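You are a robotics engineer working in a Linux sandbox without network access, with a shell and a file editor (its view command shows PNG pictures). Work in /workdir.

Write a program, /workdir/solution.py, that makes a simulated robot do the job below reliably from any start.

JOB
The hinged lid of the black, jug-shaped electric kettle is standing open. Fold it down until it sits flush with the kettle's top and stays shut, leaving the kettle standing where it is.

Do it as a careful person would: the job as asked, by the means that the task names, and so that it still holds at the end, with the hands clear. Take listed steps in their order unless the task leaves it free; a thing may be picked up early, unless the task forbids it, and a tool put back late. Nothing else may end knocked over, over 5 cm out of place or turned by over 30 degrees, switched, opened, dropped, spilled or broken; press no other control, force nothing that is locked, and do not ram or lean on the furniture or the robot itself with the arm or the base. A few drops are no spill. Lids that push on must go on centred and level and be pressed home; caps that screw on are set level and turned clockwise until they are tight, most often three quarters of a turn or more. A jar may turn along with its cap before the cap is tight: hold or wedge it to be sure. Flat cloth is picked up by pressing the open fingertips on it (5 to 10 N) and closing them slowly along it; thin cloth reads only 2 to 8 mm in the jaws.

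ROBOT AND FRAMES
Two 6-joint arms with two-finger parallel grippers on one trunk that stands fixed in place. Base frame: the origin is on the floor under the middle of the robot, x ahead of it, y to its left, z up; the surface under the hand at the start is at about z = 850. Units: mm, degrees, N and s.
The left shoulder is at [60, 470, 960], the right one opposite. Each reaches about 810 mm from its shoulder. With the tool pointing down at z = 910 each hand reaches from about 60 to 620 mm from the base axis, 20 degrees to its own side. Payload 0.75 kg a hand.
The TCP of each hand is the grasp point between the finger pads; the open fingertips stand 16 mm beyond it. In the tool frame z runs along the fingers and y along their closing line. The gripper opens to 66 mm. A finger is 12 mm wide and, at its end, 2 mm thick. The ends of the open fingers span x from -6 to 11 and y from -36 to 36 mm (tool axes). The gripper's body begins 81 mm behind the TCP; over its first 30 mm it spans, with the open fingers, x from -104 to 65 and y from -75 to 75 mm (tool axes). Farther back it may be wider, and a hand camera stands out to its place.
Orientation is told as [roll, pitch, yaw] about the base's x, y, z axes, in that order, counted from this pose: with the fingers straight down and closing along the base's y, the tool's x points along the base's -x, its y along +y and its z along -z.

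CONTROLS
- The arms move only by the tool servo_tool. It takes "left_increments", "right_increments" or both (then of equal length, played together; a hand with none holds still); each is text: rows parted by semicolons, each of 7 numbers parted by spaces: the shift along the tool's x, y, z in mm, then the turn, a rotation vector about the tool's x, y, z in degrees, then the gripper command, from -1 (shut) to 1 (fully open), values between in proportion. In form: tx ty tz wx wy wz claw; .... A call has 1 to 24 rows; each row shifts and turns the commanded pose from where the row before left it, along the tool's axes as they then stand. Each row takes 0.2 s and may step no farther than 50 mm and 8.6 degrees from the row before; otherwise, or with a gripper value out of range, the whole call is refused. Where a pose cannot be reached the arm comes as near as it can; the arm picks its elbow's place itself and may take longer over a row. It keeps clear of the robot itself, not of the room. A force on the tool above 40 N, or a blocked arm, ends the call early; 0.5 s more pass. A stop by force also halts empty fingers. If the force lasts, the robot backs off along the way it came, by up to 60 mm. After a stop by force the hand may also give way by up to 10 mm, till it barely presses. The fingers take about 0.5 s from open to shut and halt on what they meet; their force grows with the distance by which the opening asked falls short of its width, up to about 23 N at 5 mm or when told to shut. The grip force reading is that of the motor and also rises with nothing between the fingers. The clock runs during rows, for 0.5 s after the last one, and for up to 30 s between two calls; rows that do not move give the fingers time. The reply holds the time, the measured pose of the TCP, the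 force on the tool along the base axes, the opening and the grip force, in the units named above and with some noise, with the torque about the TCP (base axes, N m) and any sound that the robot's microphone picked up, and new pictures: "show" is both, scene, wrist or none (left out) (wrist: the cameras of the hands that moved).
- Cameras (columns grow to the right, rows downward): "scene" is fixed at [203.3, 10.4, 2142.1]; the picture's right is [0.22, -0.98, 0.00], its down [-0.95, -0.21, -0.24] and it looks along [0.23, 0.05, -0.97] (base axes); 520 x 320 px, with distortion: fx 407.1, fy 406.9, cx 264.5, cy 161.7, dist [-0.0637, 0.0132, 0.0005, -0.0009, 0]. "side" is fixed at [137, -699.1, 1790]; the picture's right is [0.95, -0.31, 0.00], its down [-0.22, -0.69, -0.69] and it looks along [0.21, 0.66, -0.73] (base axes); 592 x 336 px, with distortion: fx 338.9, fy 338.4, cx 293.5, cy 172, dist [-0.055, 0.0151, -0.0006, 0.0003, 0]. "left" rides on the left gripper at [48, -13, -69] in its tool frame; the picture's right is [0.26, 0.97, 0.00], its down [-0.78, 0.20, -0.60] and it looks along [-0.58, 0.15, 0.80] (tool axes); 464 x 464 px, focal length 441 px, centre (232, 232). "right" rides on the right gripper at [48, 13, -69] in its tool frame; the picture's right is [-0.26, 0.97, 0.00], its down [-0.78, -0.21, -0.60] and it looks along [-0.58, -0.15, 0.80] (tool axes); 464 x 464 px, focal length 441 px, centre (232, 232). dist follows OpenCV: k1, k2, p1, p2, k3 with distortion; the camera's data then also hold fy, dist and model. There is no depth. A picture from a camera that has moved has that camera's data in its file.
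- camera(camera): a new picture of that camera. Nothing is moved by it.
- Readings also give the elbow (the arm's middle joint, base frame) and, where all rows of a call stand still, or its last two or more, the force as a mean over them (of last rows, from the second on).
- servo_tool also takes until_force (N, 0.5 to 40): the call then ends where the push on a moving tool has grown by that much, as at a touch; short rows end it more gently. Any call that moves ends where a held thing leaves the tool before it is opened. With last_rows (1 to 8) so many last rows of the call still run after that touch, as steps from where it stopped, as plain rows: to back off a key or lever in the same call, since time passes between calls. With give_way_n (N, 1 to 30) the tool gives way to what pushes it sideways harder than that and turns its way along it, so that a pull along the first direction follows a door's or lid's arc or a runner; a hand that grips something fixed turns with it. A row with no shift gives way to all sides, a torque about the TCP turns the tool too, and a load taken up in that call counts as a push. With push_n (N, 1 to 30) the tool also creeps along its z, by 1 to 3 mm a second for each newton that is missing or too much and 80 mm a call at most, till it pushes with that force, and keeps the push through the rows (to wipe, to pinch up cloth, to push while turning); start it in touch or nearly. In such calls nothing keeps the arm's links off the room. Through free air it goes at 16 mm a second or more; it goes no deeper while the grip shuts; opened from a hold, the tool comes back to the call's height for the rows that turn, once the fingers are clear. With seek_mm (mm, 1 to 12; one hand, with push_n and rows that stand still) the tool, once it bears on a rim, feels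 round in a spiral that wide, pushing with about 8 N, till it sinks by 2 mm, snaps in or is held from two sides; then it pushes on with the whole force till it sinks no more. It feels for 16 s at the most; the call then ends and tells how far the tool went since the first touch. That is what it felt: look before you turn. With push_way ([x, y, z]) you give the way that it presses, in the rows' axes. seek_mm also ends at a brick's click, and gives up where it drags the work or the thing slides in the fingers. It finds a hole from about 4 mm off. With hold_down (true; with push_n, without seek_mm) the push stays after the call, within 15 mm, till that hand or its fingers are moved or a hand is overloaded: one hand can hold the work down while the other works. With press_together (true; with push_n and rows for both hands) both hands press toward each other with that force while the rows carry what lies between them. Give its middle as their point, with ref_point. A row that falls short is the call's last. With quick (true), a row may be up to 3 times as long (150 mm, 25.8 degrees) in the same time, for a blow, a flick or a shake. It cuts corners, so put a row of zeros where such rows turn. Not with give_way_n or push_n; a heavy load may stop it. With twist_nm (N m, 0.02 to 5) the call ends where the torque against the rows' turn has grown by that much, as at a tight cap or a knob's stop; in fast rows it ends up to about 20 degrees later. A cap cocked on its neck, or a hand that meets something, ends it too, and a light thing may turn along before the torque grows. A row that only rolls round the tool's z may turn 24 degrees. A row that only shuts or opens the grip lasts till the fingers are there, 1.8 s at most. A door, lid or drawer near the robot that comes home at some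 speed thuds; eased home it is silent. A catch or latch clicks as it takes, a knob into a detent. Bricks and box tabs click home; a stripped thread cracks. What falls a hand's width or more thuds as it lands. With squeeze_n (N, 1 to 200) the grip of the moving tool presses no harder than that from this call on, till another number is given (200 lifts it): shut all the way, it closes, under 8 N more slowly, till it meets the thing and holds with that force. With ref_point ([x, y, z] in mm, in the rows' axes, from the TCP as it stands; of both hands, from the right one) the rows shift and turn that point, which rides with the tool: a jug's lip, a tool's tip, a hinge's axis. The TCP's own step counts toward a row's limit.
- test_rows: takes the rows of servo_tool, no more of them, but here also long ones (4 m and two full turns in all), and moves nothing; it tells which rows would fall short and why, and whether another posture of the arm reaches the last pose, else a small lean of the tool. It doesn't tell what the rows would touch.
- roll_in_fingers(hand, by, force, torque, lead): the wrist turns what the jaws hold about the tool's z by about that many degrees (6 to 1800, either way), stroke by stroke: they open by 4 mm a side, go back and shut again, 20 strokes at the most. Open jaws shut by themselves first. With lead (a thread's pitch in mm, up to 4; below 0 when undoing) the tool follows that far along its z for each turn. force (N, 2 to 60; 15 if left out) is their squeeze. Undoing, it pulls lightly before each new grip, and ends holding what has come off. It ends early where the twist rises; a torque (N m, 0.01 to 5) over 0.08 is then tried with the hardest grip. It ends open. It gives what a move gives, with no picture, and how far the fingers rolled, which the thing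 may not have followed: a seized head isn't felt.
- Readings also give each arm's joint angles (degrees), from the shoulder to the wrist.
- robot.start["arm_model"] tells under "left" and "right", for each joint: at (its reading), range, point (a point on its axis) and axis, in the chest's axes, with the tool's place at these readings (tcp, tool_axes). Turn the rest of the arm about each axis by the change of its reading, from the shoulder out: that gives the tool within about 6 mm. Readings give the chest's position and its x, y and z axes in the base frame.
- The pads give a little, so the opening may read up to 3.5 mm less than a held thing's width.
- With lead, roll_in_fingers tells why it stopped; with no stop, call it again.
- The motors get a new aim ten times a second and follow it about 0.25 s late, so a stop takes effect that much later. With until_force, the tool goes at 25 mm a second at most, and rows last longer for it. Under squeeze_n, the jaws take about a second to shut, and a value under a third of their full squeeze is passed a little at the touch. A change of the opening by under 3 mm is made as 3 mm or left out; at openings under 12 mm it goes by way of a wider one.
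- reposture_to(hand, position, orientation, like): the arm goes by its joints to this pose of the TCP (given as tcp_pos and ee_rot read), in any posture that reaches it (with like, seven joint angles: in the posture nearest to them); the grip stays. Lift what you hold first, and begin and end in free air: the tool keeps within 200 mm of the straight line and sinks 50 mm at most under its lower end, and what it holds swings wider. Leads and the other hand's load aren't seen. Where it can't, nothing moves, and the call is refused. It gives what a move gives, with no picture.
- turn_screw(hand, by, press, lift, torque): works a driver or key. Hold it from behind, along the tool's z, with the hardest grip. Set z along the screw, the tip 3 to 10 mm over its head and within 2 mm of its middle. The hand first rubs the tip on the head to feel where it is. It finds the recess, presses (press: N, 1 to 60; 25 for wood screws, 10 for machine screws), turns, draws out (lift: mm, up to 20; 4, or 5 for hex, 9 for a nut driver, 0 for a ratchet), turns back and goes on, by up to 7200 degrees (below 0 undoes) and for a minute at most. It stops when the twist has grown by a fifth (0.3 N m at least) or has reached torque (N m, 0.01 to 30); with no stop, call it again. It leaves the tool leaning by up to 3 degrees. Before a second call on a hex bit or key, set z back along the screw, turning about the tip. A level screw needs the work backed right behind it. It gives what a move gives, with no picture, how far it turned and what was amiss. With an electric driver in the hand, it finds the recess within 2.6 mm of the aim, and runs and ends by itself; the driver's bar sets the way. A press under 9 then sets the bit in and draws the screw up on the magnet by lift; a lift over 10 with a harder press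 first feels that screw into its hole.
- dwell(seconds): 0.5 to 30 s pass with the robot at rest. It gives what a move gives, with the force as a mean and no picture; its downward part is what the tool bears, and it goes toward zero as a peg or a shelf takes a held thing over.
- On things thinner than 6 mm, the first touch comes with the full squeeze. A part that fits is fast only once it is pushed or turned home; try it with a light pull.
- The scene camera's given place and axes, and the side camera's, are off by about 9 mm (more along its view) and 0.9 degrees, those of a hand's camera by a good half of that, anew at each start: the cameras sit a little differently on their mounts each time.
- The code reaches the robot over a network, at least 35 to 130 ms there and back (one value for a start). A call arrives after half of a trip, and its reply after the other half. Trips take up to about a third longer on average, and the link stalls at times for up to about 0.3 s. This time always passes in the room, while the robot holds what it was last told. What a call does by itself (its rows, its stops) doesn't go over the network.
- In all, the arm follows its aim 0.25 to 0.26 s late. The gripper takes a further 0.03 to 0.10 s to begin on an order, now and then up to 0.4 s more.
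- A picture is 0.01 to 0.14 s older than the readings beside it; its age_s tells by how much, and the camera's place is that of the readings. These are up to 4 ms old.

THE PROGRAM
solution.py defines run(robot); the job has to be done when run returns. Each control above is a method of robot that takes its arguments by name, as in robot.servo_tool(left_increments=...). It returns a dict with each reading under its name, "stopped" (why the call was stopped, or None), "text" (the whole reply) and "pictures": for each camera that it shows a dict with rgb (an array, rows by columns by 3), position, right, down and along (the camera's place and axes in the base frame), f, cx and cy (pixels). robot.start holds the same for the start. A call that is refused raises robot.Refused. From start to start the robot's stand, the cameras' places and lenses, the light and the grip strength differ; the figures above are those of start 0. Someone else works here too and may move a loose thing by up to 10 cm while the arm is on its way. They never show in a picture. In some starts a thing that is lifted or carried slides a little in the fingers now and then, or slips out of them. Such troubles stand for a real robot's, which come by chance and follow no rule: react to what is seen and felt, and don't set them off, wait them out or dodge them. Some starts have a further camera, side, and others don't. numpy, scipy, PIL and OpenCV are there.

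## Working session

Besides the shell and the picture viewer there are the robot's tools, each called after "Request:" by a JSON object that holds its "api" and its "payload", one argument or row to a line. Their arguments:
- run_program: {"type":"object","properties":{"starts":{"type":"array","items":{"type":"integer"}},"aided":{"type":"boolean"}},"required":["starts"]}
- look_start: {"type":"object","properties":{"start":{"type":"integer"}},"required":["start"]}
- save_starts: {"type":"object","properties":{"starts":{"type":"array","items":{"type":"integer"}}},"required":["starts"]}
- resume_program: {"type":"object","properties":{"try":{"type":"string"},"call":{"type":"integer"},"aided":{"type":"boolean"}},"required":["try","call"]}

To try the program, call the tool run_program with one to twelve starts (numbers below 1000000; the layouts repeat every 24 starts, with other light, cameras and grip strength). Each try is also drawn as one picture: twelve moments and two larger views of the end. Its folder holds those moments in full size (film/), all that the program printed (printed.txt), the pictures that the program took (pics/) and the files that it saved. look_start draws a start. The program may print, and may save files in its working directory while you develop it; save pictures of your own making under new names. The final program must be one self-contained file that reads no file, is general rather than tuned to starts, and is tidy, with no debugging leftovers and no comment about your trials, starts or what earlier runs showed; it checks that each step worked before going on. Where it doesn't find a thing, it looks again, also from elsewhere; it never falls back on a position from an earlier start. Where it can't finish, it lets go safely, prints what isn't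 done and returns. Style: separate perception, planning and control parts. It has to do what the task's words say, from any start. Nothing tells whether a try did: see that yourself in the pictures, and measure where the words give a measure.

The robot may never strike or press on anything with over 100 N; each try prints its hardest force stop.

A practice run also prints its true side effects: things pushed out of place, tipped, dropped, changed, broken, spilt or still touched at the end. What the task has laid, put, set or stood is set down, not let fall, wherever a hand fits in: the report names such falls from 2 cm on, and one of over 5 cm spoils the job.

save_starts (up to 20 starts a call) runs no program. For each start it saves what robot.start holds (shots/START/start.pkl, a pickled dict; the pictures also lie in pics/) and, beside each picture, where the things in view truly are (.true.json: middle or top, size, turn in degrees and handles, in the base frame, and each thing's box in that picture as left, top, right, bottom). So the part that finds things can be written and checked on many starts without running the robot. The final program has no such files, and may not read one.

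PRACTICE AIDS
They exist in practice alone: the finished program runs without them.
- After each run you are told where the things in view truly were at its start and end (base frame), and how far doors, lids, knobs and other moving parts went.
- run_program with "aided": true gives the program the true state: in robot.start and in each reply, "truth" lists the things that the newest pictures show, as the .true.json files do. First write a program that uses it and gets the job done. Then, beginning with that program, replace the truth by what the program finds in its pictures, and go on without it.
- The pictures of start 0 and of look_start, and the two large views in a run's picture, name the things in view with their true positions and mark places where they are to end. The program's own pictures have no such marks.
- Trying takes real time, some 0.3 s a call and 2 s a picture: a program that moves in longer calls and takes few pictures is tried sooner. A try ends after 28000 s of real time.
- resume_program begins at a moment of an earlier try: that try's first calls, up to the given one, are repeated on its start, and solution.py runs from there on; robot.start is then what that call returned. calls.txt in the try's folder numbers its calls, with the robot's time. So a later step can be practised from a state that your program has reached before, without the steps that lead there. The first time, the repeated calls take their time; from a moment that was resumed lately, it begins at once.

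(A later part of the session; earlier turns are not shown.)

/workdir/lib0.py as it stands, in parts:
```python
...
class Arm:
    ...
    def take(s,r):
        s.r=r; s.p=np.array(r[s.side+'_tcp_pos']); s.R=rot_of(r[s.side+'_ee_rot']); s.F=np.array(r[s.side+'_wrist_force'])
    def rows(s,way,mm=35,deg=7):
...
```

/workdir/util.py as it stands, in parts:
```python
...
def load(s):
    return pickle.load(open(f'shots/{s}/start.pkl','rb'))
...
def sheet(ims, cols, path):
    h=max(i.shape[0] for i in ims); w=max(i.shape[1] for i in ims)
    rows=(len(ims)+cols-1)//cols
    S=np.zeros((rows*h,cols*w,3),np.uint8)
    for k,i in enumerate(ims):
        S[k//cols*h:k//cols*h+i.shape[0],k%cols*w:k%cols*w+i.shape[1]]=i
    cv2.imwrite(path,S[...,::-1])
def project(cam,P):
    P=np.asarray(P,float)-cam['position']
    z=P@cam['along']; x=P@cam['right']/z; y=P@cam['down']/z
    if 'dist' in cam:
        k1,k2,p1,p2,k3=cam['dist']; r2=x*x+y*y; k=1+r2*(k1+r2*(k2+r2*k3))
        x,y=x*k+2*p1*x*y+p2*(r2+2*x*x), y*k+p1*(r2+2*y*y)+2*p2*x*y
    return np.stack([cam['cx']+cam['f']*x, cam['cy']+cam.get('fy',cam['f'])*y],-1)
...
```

Request:
{"api": "run_program", "payload": {
  "starts": [1,2,3,4,5,6,7,8],
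  "aided": true
}}

```text
start 1: the program ran to its end; ended at 26 s after 18 calls; force stops 0; side effects: none; picture: runs/006_start1/film.png
truly, at the start (base frame, mm): kettle lid middle [570.0, -17.0, 1092.0], turned to 84.8 degrees (shut 0.0, open 85.0); oven glove middle [461.0, 461.0, 864.0], turned -82.0 degrees; kettle plug middle [590.0, 738.0, 980.0], turned 0.0 degrees
truly, at the end (base frame, mm): kettle lid middle [570.0, 8.0, 1053.0], turned to -0.0 degrees (shut 0.0, open 85.0); kettle switch middle [576.0, -84.0, 1059.0], turned to 0.0 degrees (shut 0.0, open 12.0); electric kettle middle [570.0, -26.0, 956.0], turned -90.0 degrees; cook key middle [828.0, 200.0, 1057.0], slid to -0.0 (shut 0.0, open 2.0); rice cooker lid catch middle [821.0, 226.0, 1115.0], turned to -0.0 degrees (shut 0.0, open 22.0); mushroom piece middle [812.0, -93.0, 888.0], turned 33.0 degrees; mushroom piece middle [799.0, -119.0, 887.0], turned -84.0 degrees; mushroom piece middle [829.0, -70.0, 888.0], turned 16.0 degrees; mushroom piece middle [803.0, -133.0, 890.0], turned 163.0 degrees; kettle base middle [846.0, 37.0, 860.0], turned 163.0 degrees; mushroom piece middle [837.0, -89.0, 890.0], turned -39.0 degrees; mushroom piece middle [826.0, -113.0, 884.0], turned -103.0 degrees; mushroom piece middle [849.0, -73.0, 891.0], turned -60.0 degrees; kettle cord middle [642.0, 403.0, 860.0]; left ring key middle [662.0, -360.0, 856.0], slid to -0.0 (shut 0.0, open 2.0); mushroom piece middle [843.0, -114.0, 889.0], turned 106.0 degrees
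truly, parts that move: kettle lid turns from 0 (shut) to 85 (open) degrees: 84.8 at the start, -0 to 84.8 on the way, -0 at the end; kettle switch turns from 0 (shut) to 12 (open) degrees: 0 at the start, 0 to 0 on the way, 0 at the end; cook key slides from 0 (shut) to 2 (open) mm: -0 at the start, -0 to -0 on the way, -0 at the end; rice cooker lid catch turns from 0 (shut) to 22 (open) degrees: -0 at the start, -0 to -0 on the way, -0 at the end; left ring key slides from 0 (shut) to 2 (open) mm: -0 at the start, -0 to -0 on the way, -0 at the end
lid 72.7 2.6 moved [0. 0. 0.]
(0, [21.0, -20.0, 18.0], [1.0, 64.0, 7.0], 1.8, None, None)
(-10, [19.0, -16.0, 20.0], [1.0, 64.0, 5.0], -0.0, 'click', None)

start 2: the program ran to its end; ended at 27 s after 21 calls; force stops 0; side effects: none; picture: runs/006_start2/film.png
truly, at the start (base frame, mm): kettle lid middle [520.0, -17.0, 1092.0], turned to 84.8 degrees (shut 0.0, open 85.0); oven glove middle [411.0, 461.0, 864.0], turned -82.0 degrees; kettle plug middle [540.0, 738.0, 980.0], turned 0.0 degrees; kettle cord middle [592.0, 403.0, 860.0]; hob minus key middle [612.0, -485.0, 856.0], slid to -0.0 (shut 0.0, open 2.0); hob power key middle [612.0, -565.0, 856.0], slid to -0.0 (shut 0.0, open 2.0)
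truly, at the end (base frame, mm): kettle lid middle [520.0, 8.0, 1053.0], turned to -0.0 degrees (shut 0.0, open 85.0); kettle switch middle [526.0, -85.0, 1059.0], turned to 0.0 degrees (shut 0.0, open 12.0); electric kettle middle [520.0, -27.0, 956.0], turned -90.0 degrees; rice cooker lid catch middle [771.0, 226.0, 1115.0], turned to -0.0 degrees (shut 0.0, open 22.0); cook key middle [778.0, 200.0, 1057.0], slid to -0.0 (shut 0.0, open 2.0); mushroom piece middle [762.0, -93.0, 888.0], turned 33.0 degrees; mushroom piece middle [779.0, -70.0, 888.0], turned 16.0 degrees; mushroom piece middle [753.0, -133.0, 890.0], turned 163.0 degrees; kettle base middle [796.0, 37.0, 860.0], turned 163.0 degrees; left ring key middle [612.0, -360.0, 856.0], slid to -0.0 (shut 0.0, open 2.0); mushroom piece middle [787.0, -89.0, 890.0], turned -39.0 degrees; mushroom piece middle [776.0, -113.0, 884.0], turned -103.0 degrees; mushroom piece middle [799.0, -73.0, 891.0], turned -60.0 degrees; kettle cord middle [592.0, 403.0, 860.0]; mushroom piece middle [793.0, -114.0, 889.0], turned 106.0 degrees
truly, parts that move: kettle lid turns from 0 (shut) to 85 (open) degrees: 84.8 at the start, -0 to 84.8 on the way, -0 at the end; hob minus key slides from 0 (shut) to 2 (open) mm: -0 at the start, -0 to -0 on the way, -0 at the end; hob power key slides from 0 (shut) to 2 (open) mm: -0 at the start, -0 to -0 on the way, -0 at the end; kettle switch turns from 0 (shut) to 12 (open) degrees: 0 at the start, 0 to 0 on the way, 0 at the end; cook key slides from 0 (shut) to 2 (open) mm: -0 at the start, -0 to -0 on the way, -0 at the end; rice cooker lid catch turns from 0 (shut) to 22 (open) degrees: -0 at the start, -0 to -0 on the way, -0 at the end; left ring key slides from 0 (shut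) to 2 (open) mm: -0 at the start, -0 to -0 on the way, -0 at the end
lid 3.0 2.7 moved [0. 0. 0.]
(0, [13.0, -12.0, 14.0], [2.0, 66.0, 1.0], 2.1, None, None)
(-25, [10.0, -11.0, 21.0], [2.0, 66.0, -2.0], -0.0, 'click', None)

start 3: the program ran to its end; ended at 26 s after 20 calls; force stops 0; side effects: none; picture: runs/006_start3/film.png
truly, at the start (base frame, mm): kettle lid middle [520.0, 33.0, 1092.0], turned to 84.8 degrees (shut 0.0, open 85.0); oven glove middle [411.0, 511.0, 864.0], turned -82.0 degrees; kettle cord middle [592.0, 453.0, 860.0]; kettle plug middle [540.0, 788.0, 980.0], turned 0.0 degrees; hob minus key middle [612.0, -435.0, 856.0], slid to -0.0 (shut 0.0, open 2.0); hob power key middle [612.0, -515.0, 856.0], slid to -0.0 (shut 0.0, open 2.0)
truly, at the end (base frame, mm): kettle lid middle [520.0, 58.0, 1053.0], turned to -0.0 degrees (shut 0.0, open 85.0); kettle switch middle [526.0, -35.0, 1059.0], turned to 0.0 degrees (shut 0.0, open 12.0); electric kettle middle [520.0, 23.0, 956.0], turned -90.0 degrees; rice cooker lid catch middle [771.0, 276.0, 1115.0], turned to -0.0 degrees (shut 0.0, open 22.0); cook key middle [778.0, 250.0, 1057.0], slid to -0.0 (shut 0.0, open 2.0); mushroom piece middle [762.0, -43.0, 888.0], turned 33.0 degrees; mushroom piece middle [749.0, -69.0, 887.0], turned -84.0 degrees; mushroom piece middle [779.0, -20.0, 888.0], turned 16.0 degrees; mushroom piece middle [753.0, -83.0, 890.0], turned 163.0 degrees; kettle base middle [796.0, 87.0, 860.0], turned 163.0 degrees; left ring key middle [612.0, -310.0, 856.0], slid to -0.0 (shut 0.0, open 2.0); mushroom piece middle [787.0, -39.0, 890.0], turned -39.0 degrees; mushroom piece middle [799.0, -23.0, 891.0], turned -60.0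 degrees; kettle cord middle [592.0, 453.0, 860.0]
truly, parts that move: kettle lid turns from 0 (shut) to 85 (open) degrees: 84.8 at the start, -0 to 84.8 on the way, -0 at the end; hob minus key slides from 0 (shut) to 2 (open) mm: -0 at the start, -0 to -0 on the way, -0 at the end; hob power key slides from 0 (shut) to 2 (open) mm: -0 at the start, -0 to -0 on the way, -0 at the end; kettle switch turns from 0 (shut) to 12 (open) degrees: 0 at the start, 0 to 0 on the way, 0 at the end; cook key slides from 0 (shut) to 2 (open) mm: -0 at the start, -0 to -0 on the way, -0 at the end; rice cooker lid catch turns from 0 (shut) to 22 (open) degrees: -0 at the start, -0 to -0 on the way, -0 at the end; left ring key slides from 0 (shut) to 2 (open) mm: -0 at the start, -0 to -0 on the way, -0 at the end
lid 38.7 2.7 moved [0. 0. 0.]
(0, [7.0, -7.0, 16.0], [1.0, 67.0, 7.0], 1.9, None, None)
(-20, [6.0, -5.0, 21.0], [1.0, 67.0, 5.0], -0.0, 'click', None)

start 4: the program ran to its end; ended at 27 s after 20 calls; force stops 0; side effects: none; picture: runs/006_start4/film.png
truly, at the start (base frame, mm): kettle lid middle [570.0, -17.0, 1092.0], turned to 84.8 degrees (shut 0.0, open 85.0); oven glove middle [461.0, 461.0, 864.0], turned -82.0 degrees; kettle plug middle [590.0, 738.0, 980.0], turned 0.0 degrees
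truly, at the end (base frame, mm): kettle lid middle [570.0, 8.0, 1053.0], turned to -0.0 degrees (shut 0.0, open 85.0); kettle switch middle [576.0, -85.0, 1059.0], turned to 0.0 degrees (shut 0.0, open 12.0); electric kettle middle [570.0, -26.0, 956.0], turned -90.0 degrees; cook key middle [828.0, 200.0, 1057.0], slid to -0.0 (shut 0.0, open 2.0); rice cooker lid catch middle [821.0, 226.0, 1115.0], turned to -0.0 degrees (shut 0.0, open 22.0); mushroom piece middle [812.0, -93.0, 888.0], turned 33.0 degrees; mushroom piece middle [829.0, -70.0, 888.0], turned 16.0 degrees; mushroom piece middle [803.0, -133.0, 890.0], turned 163.0 degrees; kettle base middle [846.0, 37.0, 860.0], turned 163.0 degrees; mushroom piece middle [837.0, -89.0, 890.0], turned -39.0 degrees; mushroom piece middle [826.0, -113.0, 884.0], turned -103.0 degrees; mushroom piece middle [849.0, -73.0, 891.0], turned -60.0 degrees; left ring key middle [662.0, -360.0, 856.0], slid to -0.0 (shut 0.0, open 2.0); kettle cord middle [642.0, 403.0, 860.0]; mushroom piece middle [843.0, -114.0, 889.0], turned 106.0 degrees
truly, parts that move: kettle lid turns from 0 (shut) to 85 (open) degrees: 84.8 at the start, -0 to 84.8 on the way, -0 at the end; kettle switch turns from 0 (shut) to 12 (open) degrees: 0 at the start, 0 to 0 on the way, 0 at the end; cook key slides from 0 (shut) to 2 (open) mm: -0 at the start, -0 to -0 on the way, -0 at the end; rice cooker lid catch turns from 0 (shut) to 22 (open) degrees: -0 at the start, -0 to -0 on the way, -0 at the end; left ring key slides from 0 (shut) to 2 (open) mm: -0 at the start, -0 to -0 on the way, -0 at the end
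lid 66.1 2.7 moved [0. 0. 0.]
(0, [19.0, -16.0, 18.0], [2.0, 65.0, 5.0], 2.0, None, None)
(-20, [17.0, -16.0, 22.0], [1.0, 65.0, 3.0], -0.0, 'click', None)

start 5: the program ran to its end; ended at 30 s after 22 calls; force stops 0; side effects: none; picture: runs/006_start5/film.png
truly, at the start (base frame, mm): kettle lid middle [520.0, -17.0, 1092.0], turned to 84.8 degrees (shut 0.0, open 85.0); oven glove middle [411.0, 461.0, 864.0], turned -82.0 degrees; kettle plug middle [540.0, 738.0, 980.0], turned 0.0 degrees; kettle cord middle [592.0, 403.0, 860.0]; hob minus key middle [612.0, -485.0, 856.0], slid to -0.0 (shut 0.0, open 2.0); hob power key middle [612.0, -565.0, 856.0], slid to -0.0 (shut 0.0, open 2.0); left ring key middle [612.0, -360.0, 856.0], slid to -0.0 (shut 0.0, open 2.0)
truly, at the end (base frame, mm): kettle lid middle [520.0, 8.0, 1053.0], turned to -0.0 degrees (shut 0.0, open 85.0); kettle switch middle [526.0, -85.0, 1059.0], turned to 0.0 degrees (shut 0.0, open 12.0); electric kettle middle [520.0, -26.0, 956.0], turned -90.0 degrees; rice cooker lid catch middle [771.0, 226.0, 1115.0], turned to -0.0 degrees (shut 0.0, open 22.0); cook key middle [778.0, 200.0, 1057.0], slid to -0.0 (shut 0.0, open 2.0); mushroom piece middle [762.0, -93.0, 888.0], turned 33.0 degrees; mushroom piece middle [749.0, -119.0, 887.0], turned -84.0 degrees; mushroom piece middle [779.0, -70.0, 888.0], turned 16.0 degrees; mushroom piece middle [753.0, -133.0, 890.0], turned 163.0 degrees; kettle base middle [796.0, 37.0, 860.0], turned 163.0 degrees; mushroom piece middle [787.0, -89.0, 890.0], turned -39.0 degrees; mushroom piece middle [799.0, -73.0, 891.0], turned -60.0 degrees; mushroom piece middle [776.0, -113.0, 884.0], turned -103.0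 degrees; kettle cord middle [592.0, 403.0, 860.0]; left ring key middle [612.0, -360.0, 856.0], slid to -0.0 (shut 0.0, open 2.0); mushroom piece middle [793.0, -114.0, 889.0], turned 106.0 degrees
truly, parts that move: kettle lid turns from 0 (shut) to 85 (open) degrees: 84.8 at the start, -0 to 84.8 on the way, -0 at the end; hob minus key slides from 0 (shut) to 2 (open) mm: -0 at the start, -0 to -0 on the way, -0 at the end; hob power key slides from 0 (shut) to 2 (open) mm: -0 at the start, -0 to -0 on the way, -0 at the end; left ring key slides from 0 (shut) to 2 (open) mm: -0 at the start, -0 to -0 on the way, -0 at the end; kettle switch turns from 0 (shut) to 12 (open) degrees: 0 at the start, 0 to 0 on the way, 0 at the end; rice cooker lid catch turns from 0 (shut) to 22 (open) degrees: -0 at the start, -0 to -0 on the way, -0 at the end; cook key slides from 0 (shut) to 2 (open) mm: -0 at the start, -0 to -0 on the way, -0 at the end
lid 48.1 2.7 moved [0. 0. 0.]
(0, [12.0, -11.0, 15.0], [1.0, 66.0, 2.0], 2.2, None, None)
(-30, [8.0, -9.0, 23.0], [1.0, 66.0, -0.0], -0.0, 'click', None)

start 6: the program ran to its end; ended at 25 s after 18 calls; force stops 0; side effects: none; picture: runs/006_start6/film.png
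truly, at the start (base frame, mm): kettle lid middle [520.0, 33.0, 1092.0], turned to 84.8 degrees (shut 0.0, open 85.0); oven glove middle [411.0, 511.0, 864.0], turned -82.0 degrees; kettle cord middle [592.0, 453.0, 860.0]; kettle plug middle [540.0, 788.0, 980.0], turned 0.0 degrees; hob minus key middle [612.0, -435.0, 856.0], slid to -0.0 (shut 0.0, open 2.0); hob power key middle [612.0, -515.0, 856.0], slid to -0.0 (shut 0.0, open 2.0)
truly, at the end (base frame, mm): kettle lid middle [520.0, 58.0, 1053.0], turned to -0.0 degrees (shut 0.0, open 85.0); kettle switch middle [526.0, -35.0, 1059.0], turned to 0.0 degrees (shut 0.0, open 12.0); electric kettle middle [520.0, 24.0, 956.0], turned -90.0 degrees; rice cooker lid catch middle [771.0, 276.0, 1115.0], turned to -0.0 degrees (shut 0.0, open 22.0); cook key middle [778.0, 250.0, 1057.0], slid to -0.0 (shut 0.0, open 2.0); mushroom piece middle [762.0, -43.0, 888.0], turned 33.0 degrees; mushroom piece middle [779.0, -20.0, 888.0], turned 16.0 degrees; left ring key middle [612.0, -310.0, 856.0], slid to -0.0 (shut 0.0, open 2.0); kettle base middle [796.0, 87.0, 860.0], turned 163.0 degrees; mushroom piece middle [787.0, -39.0, 890.0], turned -39.0 degrees; mushroom piece middle [776.0, -63.0, 884.0], turned -103.0 degrees; mushroom piece middle [799.0, -23.0, 891.0], turned -60.0 degrees; mushroom piece middle [793.0, -64.0, 889.0], turned 106.0 degrees; kettle cord middle [592.0, 453.0, 860.0]
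truly, parts that move: kettle lid turns from 0 (shut) to 85 (open) degrees: 84.8 at the start, -0 to 84.8 on the way, -0 at the end; hob minus key slides from 0 (shut) to 2 (open) mm: -0 at the start, -0 to -0 on the way, -0 at the end; hob power key slides from 0 (shut) to 2 (open) mm: -0 at the start, -0 to -0 on the way, -0 at the end; kettle switch turns from 0 (shut) to 12 (open) degrees: 0 at the start, 0 to 0 on the way, 0 at the end; cook key slides from 0 (shut) to 2 (open) mm: -0 at the start, -0 to -0 on the way, -0 at the end; rice cooker lid catch turns from 0 (shut) to 22 (open) degrees: -0 at the start, -0 to -0 on the way, -0 at the end; left ring key slides from 0 (shut) to 2 (open) mm: -0 at the start, -0 to -0 on the way, -0 at the end
lid 76.3 2.6 moved [0. 0. 0.]
(0, [9.0, -10.0, 16.0], [1.0, 66.0, 4.0], 1.7, None, None)
(-10, [9.0, -9.0, 18.0], [2.0, 67.0, 2.0], -0.0, 'click', None)

start 7: the program ran to its end; ended at 27 s after 20 calls; force stops 0; side effects: none; picture: runs/006_start7/film.png
truly, at the start (base frame, mm): kettle lid middle [570.0, -17.0, 1092.0], turned to 84.8 degrees (shut 0.0, open 85.0); oven glove middle [461.0, 461.0, 864.0], turned -82.0 degrees; kettle plug middle [590.0, 738.0, 980.0], turned 0.0 degrees
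truly, at the end (base frame, mm): kettle lid middle [570.0, 8.0, 1053.0], turned to -0.0 degrees (shut 0.0, open 85.0); kettle switch middle [576.0, -85.0, 1059.0], turned to 0.0 degrees (shut 0.0, open 12.0); electric kettle middle [570.0, -26.0, 956.0], turned -90.0 degrees; cook key middle [828.0, 200.0, 1057.0], slid to -0.0 (shut 0.0, open 2.0); rice cooker lid catch middle [821.0, 226.0, 1115.0], turned to -0.0 degrees (shut 0.0, open 22.0); mushroom piece middle [812.0, -93.0, 888.0], turned 33.0 degrees; mushroom piece middle [829.0, -70.0, 888.0], turned 16.0 degrees; mushroom piece middle [803.0, -133.0, 890.0], turned 163.0 degrees; kettle base middle [846.0, 37.0, 860.0], turned 163.0 degrees; mushroom piece middle [837.0, -89.0, 890.0], turned -39.0 degrees; mushroom piece middle [826.0, -113.0, 884.0], turned -103.0 degrees; mushroom piece middle [849.0, -73.0, 891.0], turned -60.0 degrees; left ring key middle [662.0, -360.0, 856.0], slid to -0.0 (shut 0.0, open 2.0); kettle cord middle [642.0, 403.0, 860.0]; mushroom piece middle [843.0, -114.0, 889.0], turned 106.0 degrees
truly, parts that move: kettle lid turns from 0 (shut) to 85 (open) degrees: 84.8 at the start, -0 to 84.8 on the way, -0 at the end; kettle switch turns from 0 (shut) to 12 (open) degrees: 0 at the start, 0 to 0 on the way, 0 at the end; rice cooker lid catch turns from 0 (shut) to 22 (open) degrees: -0 at the start, -0 to -0 on the way, -0 at the end; left ring key slides from 0 (shut) to 2 (open) mm: -0 at the start, -0 to -0 on the way, -0 at the end; cook key slides from 0 (shut) to 2 (open) mm: -0 at the start, -0 to -0 on the way, -0 at the end
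lid 43.4 2.6 moved [0. 0. 0.]
(0, [16.0, -14.0, 14.0], [2.0, 65.0, 2.0], 2.0, None, None)
(-20, [13.0, -11.0, 19.0], [2.0, 65.0, -0.0], -0.0, 'click', None)

start 8: the program ran to its end; ended at 24 s after 17 calls; force stops 0; side effects: none; picture: runs/006_start8/film.png
truly, at the start (base frame, mm): kettle lid middle [520.0, -17.0, 1092.0], turned to 84.8 degrees (shut 0.0, open 85.0); oven glove middle [411.0, 461.0, 864.0], turned -82.0 degrees; kettle plug middle [540.0, 738.0, 980.0], turned 0.0 degrees; kettle cord middle [592.0, 403.0, 860.0]; hob minus key middle [612.0, -485.0, 856.0], slid to -0.0 (shut 0.0, open 2.0); hob power key middle [612.0, -565.0, 856.0], slid to -0.0 (shut 0.0, open 2.0); left ring key middle [612.0, -360.0, 856.0], slid to -0.0 (shut 0.0, open 2.0)
truly, at the end (base frame, mm): kettle lid middle [520.0, 8.0, 1053.0], turned to -0.0 degrees (shut 0.0, open 85.0); kettle switch middle [526.0, -85.0, 1059.0], turned to 0.0 degrees (shut 0.0, open 12.0); electric kettle middle [520.0, -26.0, 956.0], turned -90.0 degrees; cook key middle [778.0, 200.0, 1057.0], slid to -0.0 (shut 0.0, open 2.0); rice cooker lid catch middle [771.0, 226.0, 1115.0], turned to -0.0 degrees (shut 0.0, open 22.0); mushroom piece middle [762.0, -93.0, 888.0], turned 33.0 degrees; mushroom piece middle [749.0, -119.0, 887.0], turned -84.0 degrees; mushroom piece middle [779.0, -70.0, 888.0], turned 16.0 degrees; mushroom piece middle [753.0, -133.0, 890.0], turned 163.0 degrees; kettle base middle [796.0, 37.0, 860.0], turned 163.0 degrees; mushroom piece middle [787.0, -89.0, 890.0], turned -39.0 degrees; mushroom piece middle [799.0, -73.0, 891.0], turned -60.0 degrees; mushroom piece middle [776.0, -113.0, 884.0], turned -103.0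 degrees; kettle cord middle [592.0, 403.0, 860.0]; left ring key middle [612.0, -360.0, 856.0], slid to -0.0 (shut 0.0, open 2.0); mushroom piece middle [793.0, -114.0, 889.0], turned 106.0 degrees
truly, parts that move: kettle lid turns from 0 (shut) to 85 (open) degrees: 84.8 at the start, -0 to 84.8 on the way, -0 at the end; hob minus key slides from 0 (shut) to 2 (open) mm: -0 at the start, -0 to -0 on the way, -0 at the end; hob power key slides from 0 (shut) to 2 (open) mm: -0 at the start, -0 to -0 on the way, -0 at the end; left ring key slides from 0 (shut) to 2 (open) mm: -0 at the start, -0 to -0 on the way, -0 at the end; kettle switch turns from 0 (shut) to 12 (open) degrees: 0 at the start, 0 to 0 on the way, 0 at the end; cook key slides from 0 (shut) to 2 (open) mm: -0 at the start, -0 to -0 on the way, -0 at the end; rice cooker lid catch turns from 0 (shut) to 22 (open) degrees: -0 at the start, -0 to -0 on the way, -0 at the end
lid 3.1 2.6 moved [0. 0. 0.]
(0, [14.0, -15.0, 19.0], [2.0, 65.0, 8.0], 1.7, None, None)
(-5, [14.0, -14.0, 19.0], [1.0, 65.0, 6.0], -0.0, 'click', None)
```

```bash
cd /workdir; python3 -c "
from util import *
g=lambda im:cv2.resize((255*(im/255)**.7).astype(np.uint8)[::-1,::-1],(300,300),interpolation=cv2.INTER_AREA)
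ims=[]
for s in (1,2,3,5,7):
    o=pickle.load(open(f'runs/006_start{s}/explore.pkl','rb'))
    ims+=[g(r['pictures'][r['hand']]['rgb']) for r in o if r['tag'] and r['tag']!='watch']
sheet(ims,7,'v/a.png')
"
```

```text
(no output)
```

View /workdir/v/a.png

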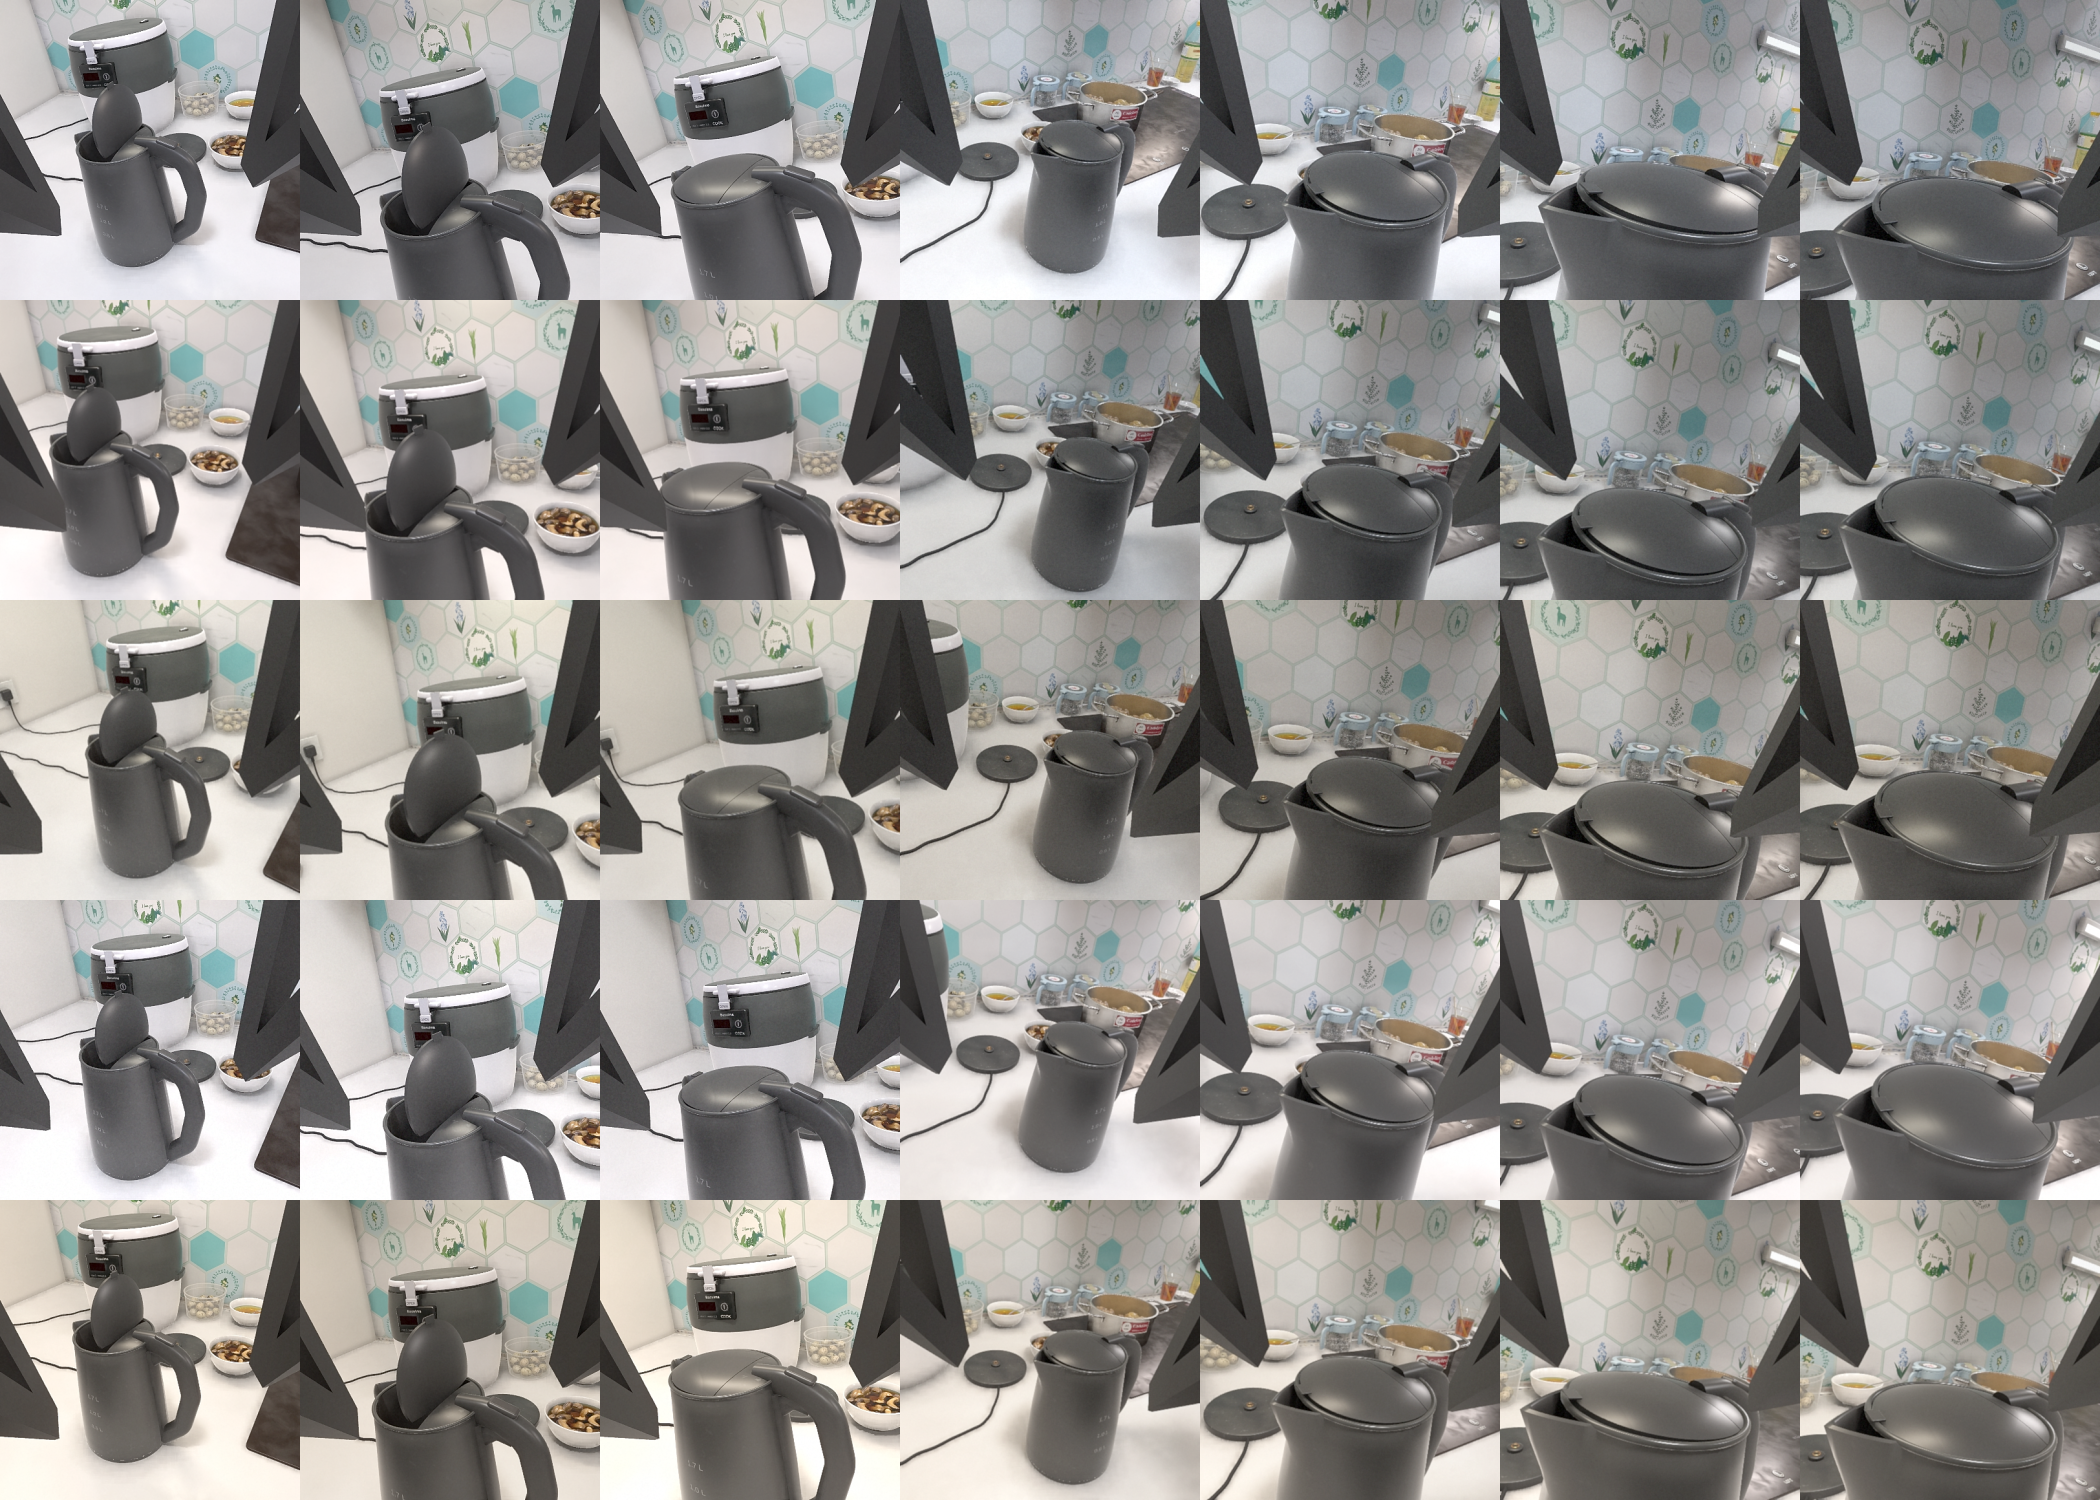

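```bash
cd /workdir; cat > dev.py <<'E'
from util import *
from lib0 import rot_of
from scipy.spatial.transform import Rotation as Rot
from scipy.ndimage import map_coordinates
import glob
G=dict(r0=72,r1=77,r2=74.5,r3=69,r4=61.5,rb=62,zb=203,dome=11,rl=58,hu=-22,hz=212,zl=204,
       su=86,sz=203,sw=24,sb=160,hw=11,hyaw=4,
       ou0=-40,oz0=219,ou1=-78,oz1=210,ou2=-112,oz2=185,ou3=-133,oz3=140,ou4=-128,oz4=75,ou5=-105,oz5=30,ou6=-72,oz6=18,
       iu0=-40,iz0=208,iu1=-68,iz1=186,iu2=-92,iz2=168,iu3=-108,iz3=138,iu4=-105,iz4=82,iu5=-90,iz5=50,iu6=-72,iz6=42,bu=-84,bu2=-70,bw=12)
A=np.radians(np.arange(0,360,7.5))
def ring(r,z): return np.c_[r*np.cos(A),r*np.sin(A),np.full(len(A),z)]
def parts(g,ang):
    body=np.vstack([ring(g['r0'],0),ring(g['r1'],12),ring(g['r2'],60),ring(g['r3'],130),ring(g['r4'],g['zb']-6)])
    rim=np.vstack([ring(g['rb'],g['zb']-3),ring(g['rb'],g['zb'])])
    cap=np.vstack([ring(g['rl']*k,g['zl']+g['dome']*(1-k*k)) for k in (1,.85,.65,.4,.15)])
    rear=cap.copy(); rear[:,0]=np.minimum(rear[:,0],g['hu']); rear=rear[cap[:,0]<-15]
    lid=cap.copy(); lid[:,0]=np.maximum(lid[:,0],g['hu']); lid=lid[cap[:,0]>-27]
    h=np.array([g['hu'],0,g['hz']]); lid=(lid-h)@Rot.from_euler('y',-ang,degrees=True).as_matrix().T+h
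    spout=np.array([[g['su'],0,g['sz']],[56,g['sw'],g['zb']-2],[56,-g['sw'],g['zb']-2],[63,0,g['sb']]])
    H=Rot.from_euler('z',g['hyaw'],degrees=True).as_matrix()
    def sec(i):
        o=np.array([g[f'ou{i}'],0,g[f'oz{i}']]); n=np.array([g[f'iu{i}'],0,g[f'iz{i}']]); w=np.array([0,g['hw'],0])
        return np.array([o+(n-o)*a+w*b for a,b in ((0,.5),(0,-.5),(.25,1),(.25,-1),(.75,1),(.75,-1),(1,.5),(1,-.5))])@H.T
    hs=[np.vstack([sec(i),sec(i+1)]) for i in range(6)]
    spine=np.array([[u,s*g['bw'],z] for s in (1,-1) for u,z in ((g['bu'],18),(g['bu2'],190),(-50,18),(-50,190))])@H.T
    return [body,rim,rear,lid,spout,spine]+hs
def world(P,s,tcp):
    # s: x,y,z,yaw,wx,wy,wz
    Q=P@Rot.from_euler('z',s[3],degrees=True).as_matrix().T+s[:3]
    return (Q-tcp)@Rot.from_rotvec(s[4:7],degrees=True).as_matrix()+tcp
def outline(ps,s,v,step=5):
    cam=v['cam']; px=[project(cam,world(p,s,v['tcp'])).astype(np.float32) for p in ps]
    hull=[cv2.convexHull(q,returnPoints=False).ravel() for q in px]
    off=np.cumsum([0]+[len(p) for p in ps]); I=[];J=[];T=[];U=[];N=[];K=[]
    for k,(q,h) in enumerate(zip(px,hull)):
        a=q[h]; b=np.roll(a,-1,0); L=np.linalg.norm(b-a,axis=1); c=np.r_[0,np.cumsum(L)]
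        d=np.arange(step/2,c[-1],step); e=np.searchsorted(c,d,'right')-1; t=(d-c[e])/L[e]
        u=a[e]+(b-a)[e]*t[:,None]; n=(b-a)[e][:,::-1]*[1,-1]/L[e,None]
        n*=np.sign(((u-q.mean(0))*n).sum(1))[:,None]
        I+=[h[e]+off[k]];J+=[np.roll(h,-1)[e]+off[k]];T+=[t];U+=[u];N+=[n];K+=[np.full(len(t),k)]
    I,J,T,U,N,K=map(np.concatenate,(I,J,T,U,N,K))
    H,W=cam['rgb'].shape[:2]; m=np.zeros((H*2,W*2),np.uint8)
    for q,h in zip(px,hull): cv2.fillConvexPoly(m,np.round(q[h]*2*8).astype(np.int32),1,shift=3)
    o=np.round((U+N*1.5)*2).astype(int); ok=(o[:,0]>6)&(o[:,0]<2*W-6)&(o[:,1]>6)&(o[:,1]<2*H-6)
    o=np.clip(o,0,[2*W-1,2*H-1]); ok&=m[o[:,1],o[:,0]]==0
    if v.get('mask') is not None: ok&=v['mask'][o[:,1]//2,o[:,0]//2]==0
    return I[ok],J[ok],T[ok],U[ok],N[ok],K[ok]
def prep(cam):
    g=np.log(cam['rgb'].astype(np.float32).mean(2)+12)
    return cv2.GaussianBlur(g,(0,0),0.7)
def edges(v,U,N,reach):
    t=np.arange(-reach-1,reach+1.1,.5); Q=U[:,None]+N[:,None]*t[None,:,None]-0.5
    p=map_coordinates(v['g'],[Q[...,1],Q[...,0]],order=1,mode='nearest')
    if v.get('lin',1): 
        e=np.exp(p); d=(e[:,4:]-e[:,:-4]); rel=p[:,4:]-p[:,:-4]
    t=t[2:-2]; sc=rel*np.exp(-.5*(t/reach)**2)
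    k=sc.argmax(1); r=np.arange(len(k))
    w=np.clip(d,0,None)**2*(abs(np.arange(len(t))[None]-k[:,None])<=4)
    return (w*t).sum(1)/(w.sum(1)+1e-9),rel[r,k]
def pts(P,I,J,T): return P[I]*(1-T[:,None])+P[J]*T[:,None]
def fit(g,s,v,sig,reaches=(30,20,14,10,7,5,3,3),s0=None):
    s=np.array(s,float); s0=s.copy() if s0 is None else s0; ps=parts(g,v['ang']); P=np.vstack(ps)
    for reach in reaches:
        I,J,T,U,N,K=outline(ps,s,v); X=pts(P,I,J,T); off,st=edges(v,U,N,reach); tgt=(project(v['cam'],world(X,s,v['tcp']))*N).sum(1)+off
        f=lambda s:(project(v['cam'],world(X,s,v['tcp']))*N).sum(1)-tgt
        for it in range(3):
            r=f(s); Jm=np.stack([(f(s+d*.01)-r)/.01 for d in np.eye(7)],1)
            c=max(reach/4,.8); w=np.clip(st/.3,0,1)/(1+(r/c)**2)/(c*2)**2
            Hh=Jm.T@(Jm*w[:,None])+np.diag(1/sig**2); s=s-np.linalg.solve(Hh,Jm.T@(w*r)+(s-s0)/sig**2)
    return s,np.mean((abs(r)<1.5)&(st>.15))
FING={'right':[[(0,170),(60,140),(105,205),(50,464),(0,464)],[(340,65),(464,70),(464,400),(340,160)]],
      'left':[[(0,50),(115,50),(115,170),(0,360)],[(335,190),(375,125),(464,160),(464,464),(380,464)]]}
def view(cam,name,r,piv,ang):
    v=dict(cam=cam,g=prep(cam),ang=ang,name=name,s=np.array([piv[0],piv[1]+22,847,90,0,0,0.]))
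    v['true']=v['s'].copy()
    if name in FING:
        v['tcp']=np.array(r[name+'_tcp_pos']); m=np.zeros((464,464),np.uint8)
        for p in FING[name]: cv2.fillPoly(m,[np.array(p)],1)
        v['mask']=m
    else: v['tcp']=cam['position']
    return v
def draw(g,v,z=1):
    im=(255*(v['cam']['rgb']/255)**.6).astype(np.uint8); im=cv2.resize(im,None,fx=z,fy=z,interpolation=cv2.INTER_CUBIC)
    I,J,T,U,N,K=outline(parts(g,v['ang']),v['s'],v,4/z)
    for u in U: cv2.circle(im,tuple(np.round((u*z-.5)*8).astype(int)),4,(255,0,0),-1,shift=3)
    return im[::-1,::-1].copy() if v['name'] in FING else im
def wrist_views():
    V=[]
    for f in sorted(glob.glob('runs/006_*/explore.pkl')):
        o=pickle.load(open(f,'rb')); piv=[t for t in o[0]['truth'] if t['name']=='kettle lid'][0]['pivot']
        for r in o:
            if r['tag'] and r['tag']!='watch':
                ang=[t for t in r['truth'] if t['name']=='kettle lid'][0]['now']
                v=view(r['pictures'][r['hand']],r['hand'],r,piv,ang); v['tag']=r['tag']; v['run']=f; V.append(v)
    return V
E
cat > t1.py <<'E'
from dev import *
V=wrist_views()
sig=np.array([6,6,6,3,4,4,4.])
for v in V:
    v['s'],q=fit(G,v['s'],v,sig); print(v['run'][9:15],v['name'],v['tag'],(v['s']-v['true']).round(1),round(q,2))
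sheet([draw(G,v) for v in V[:14] if v['tag']!='check'],4,'v/a.png')
E
python3 t1.py | head -28
```

```text
start1 right far [ 1.8  2.4 -0.7 -1.   1.7  2.1  0.5] 0.53
start1 right near [-2.3 -0.8 -4.8 -0.8  1.1  3.7 -0.1] 0.39
start1 right after [-0.7 -0.2 -5.3 -0.2  0.8  3.3 -0.2] 0.44
start1 left far [ 0.7 -0.3  6.2  1.2  0.5  0.8 -2.6] 0.56
start1 left near [ 2.2  3.1  1.7 -1.6  2.9  0.8 -1.3] 0.48
start1 left close [-0.4  1.5  3.  -0.2  3.4  0.4 -0.2] 0.43
start1 left check [-3.8  3.4  2.7  0.3  3.3  1.1 -0.3] 0.55
start2 right far [-0.8  0.4  2.9  0.3 -3.1 -3.  -2.6] 0.52
start2 right near [ 1.6  1.9 -2.2  0.2 -2.8 -1.6 -0.7] 0.43
start2 right after [-0.5  1.4  3.7 -1.  -1.4 -2.7 -0.3] 0.43
start2 left far [-0.3  0.7  2.6 -2.2 -2.2 -0.2  3.3] 0.55
start2 left near [ 3.  -2.  -6.  -0.8  0.1  2.2  0.6] 0.48
start2 left close [ 2.1 -1.3 -0.1 -0.8 -2.5  0.3  1. ] 0.56
start2 left check [ 2.9  1.1  0.5 -1.6 -2.  -1.1  0.7] 0.6
start3 right far [ 1.  -0.9  4.6 -0.6  0.9 -2.   4.4] 0.55
start3 right near [-3.8 -7.5  0.5 -0.   0.  -1.4  3.5] 0.48
start3 right after [ 6.1  2.5  2.5  1.   0.9 -2.6  2.9] 0.56
start3 left far [ 5.  -4.6  2.3 -0.8 -0.7 -0.5  1.2] 0.45
start3 left near [ 0.5 -2.6 -2.  -0.1 -0.1  4.2  2. ] 0.43
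start3 left close [-0.3  1.2 -1.8 -1.1 -0.9  3.1  1.4] 0.58
start3 left check [ 1.2  1.8  0.7 -1.2 -0.5  1.4  0.6] 0.55
start4 right far [-6.6 -3.5  4.6 -0.6  1.4  2.7 -3.4] 0.44
start4 right near [-6.8 -2.4  4.  -0.6  2.8  3.7 -3.1] 0.36
start4 right after [-4.6 -4.6  2.4  1.4  0.3  2.1 -1.7] 0.35
start4 left far [ 1.2 -0.9  4.2 -0.4 -1.6 -0.9  0.3] 0.54
start4 left near [-5.1 -0.2  2.8  1.7 -1.5  3.3  1. ] 0.41
start4 left close [ 1.1  0.3 -0.8 -0.8 -1.8  0.6  0.7] 0.42
start4 left check [-0.8  0.8  1.8 -0.3 -2.8 -0.   0.4] 0.53
```

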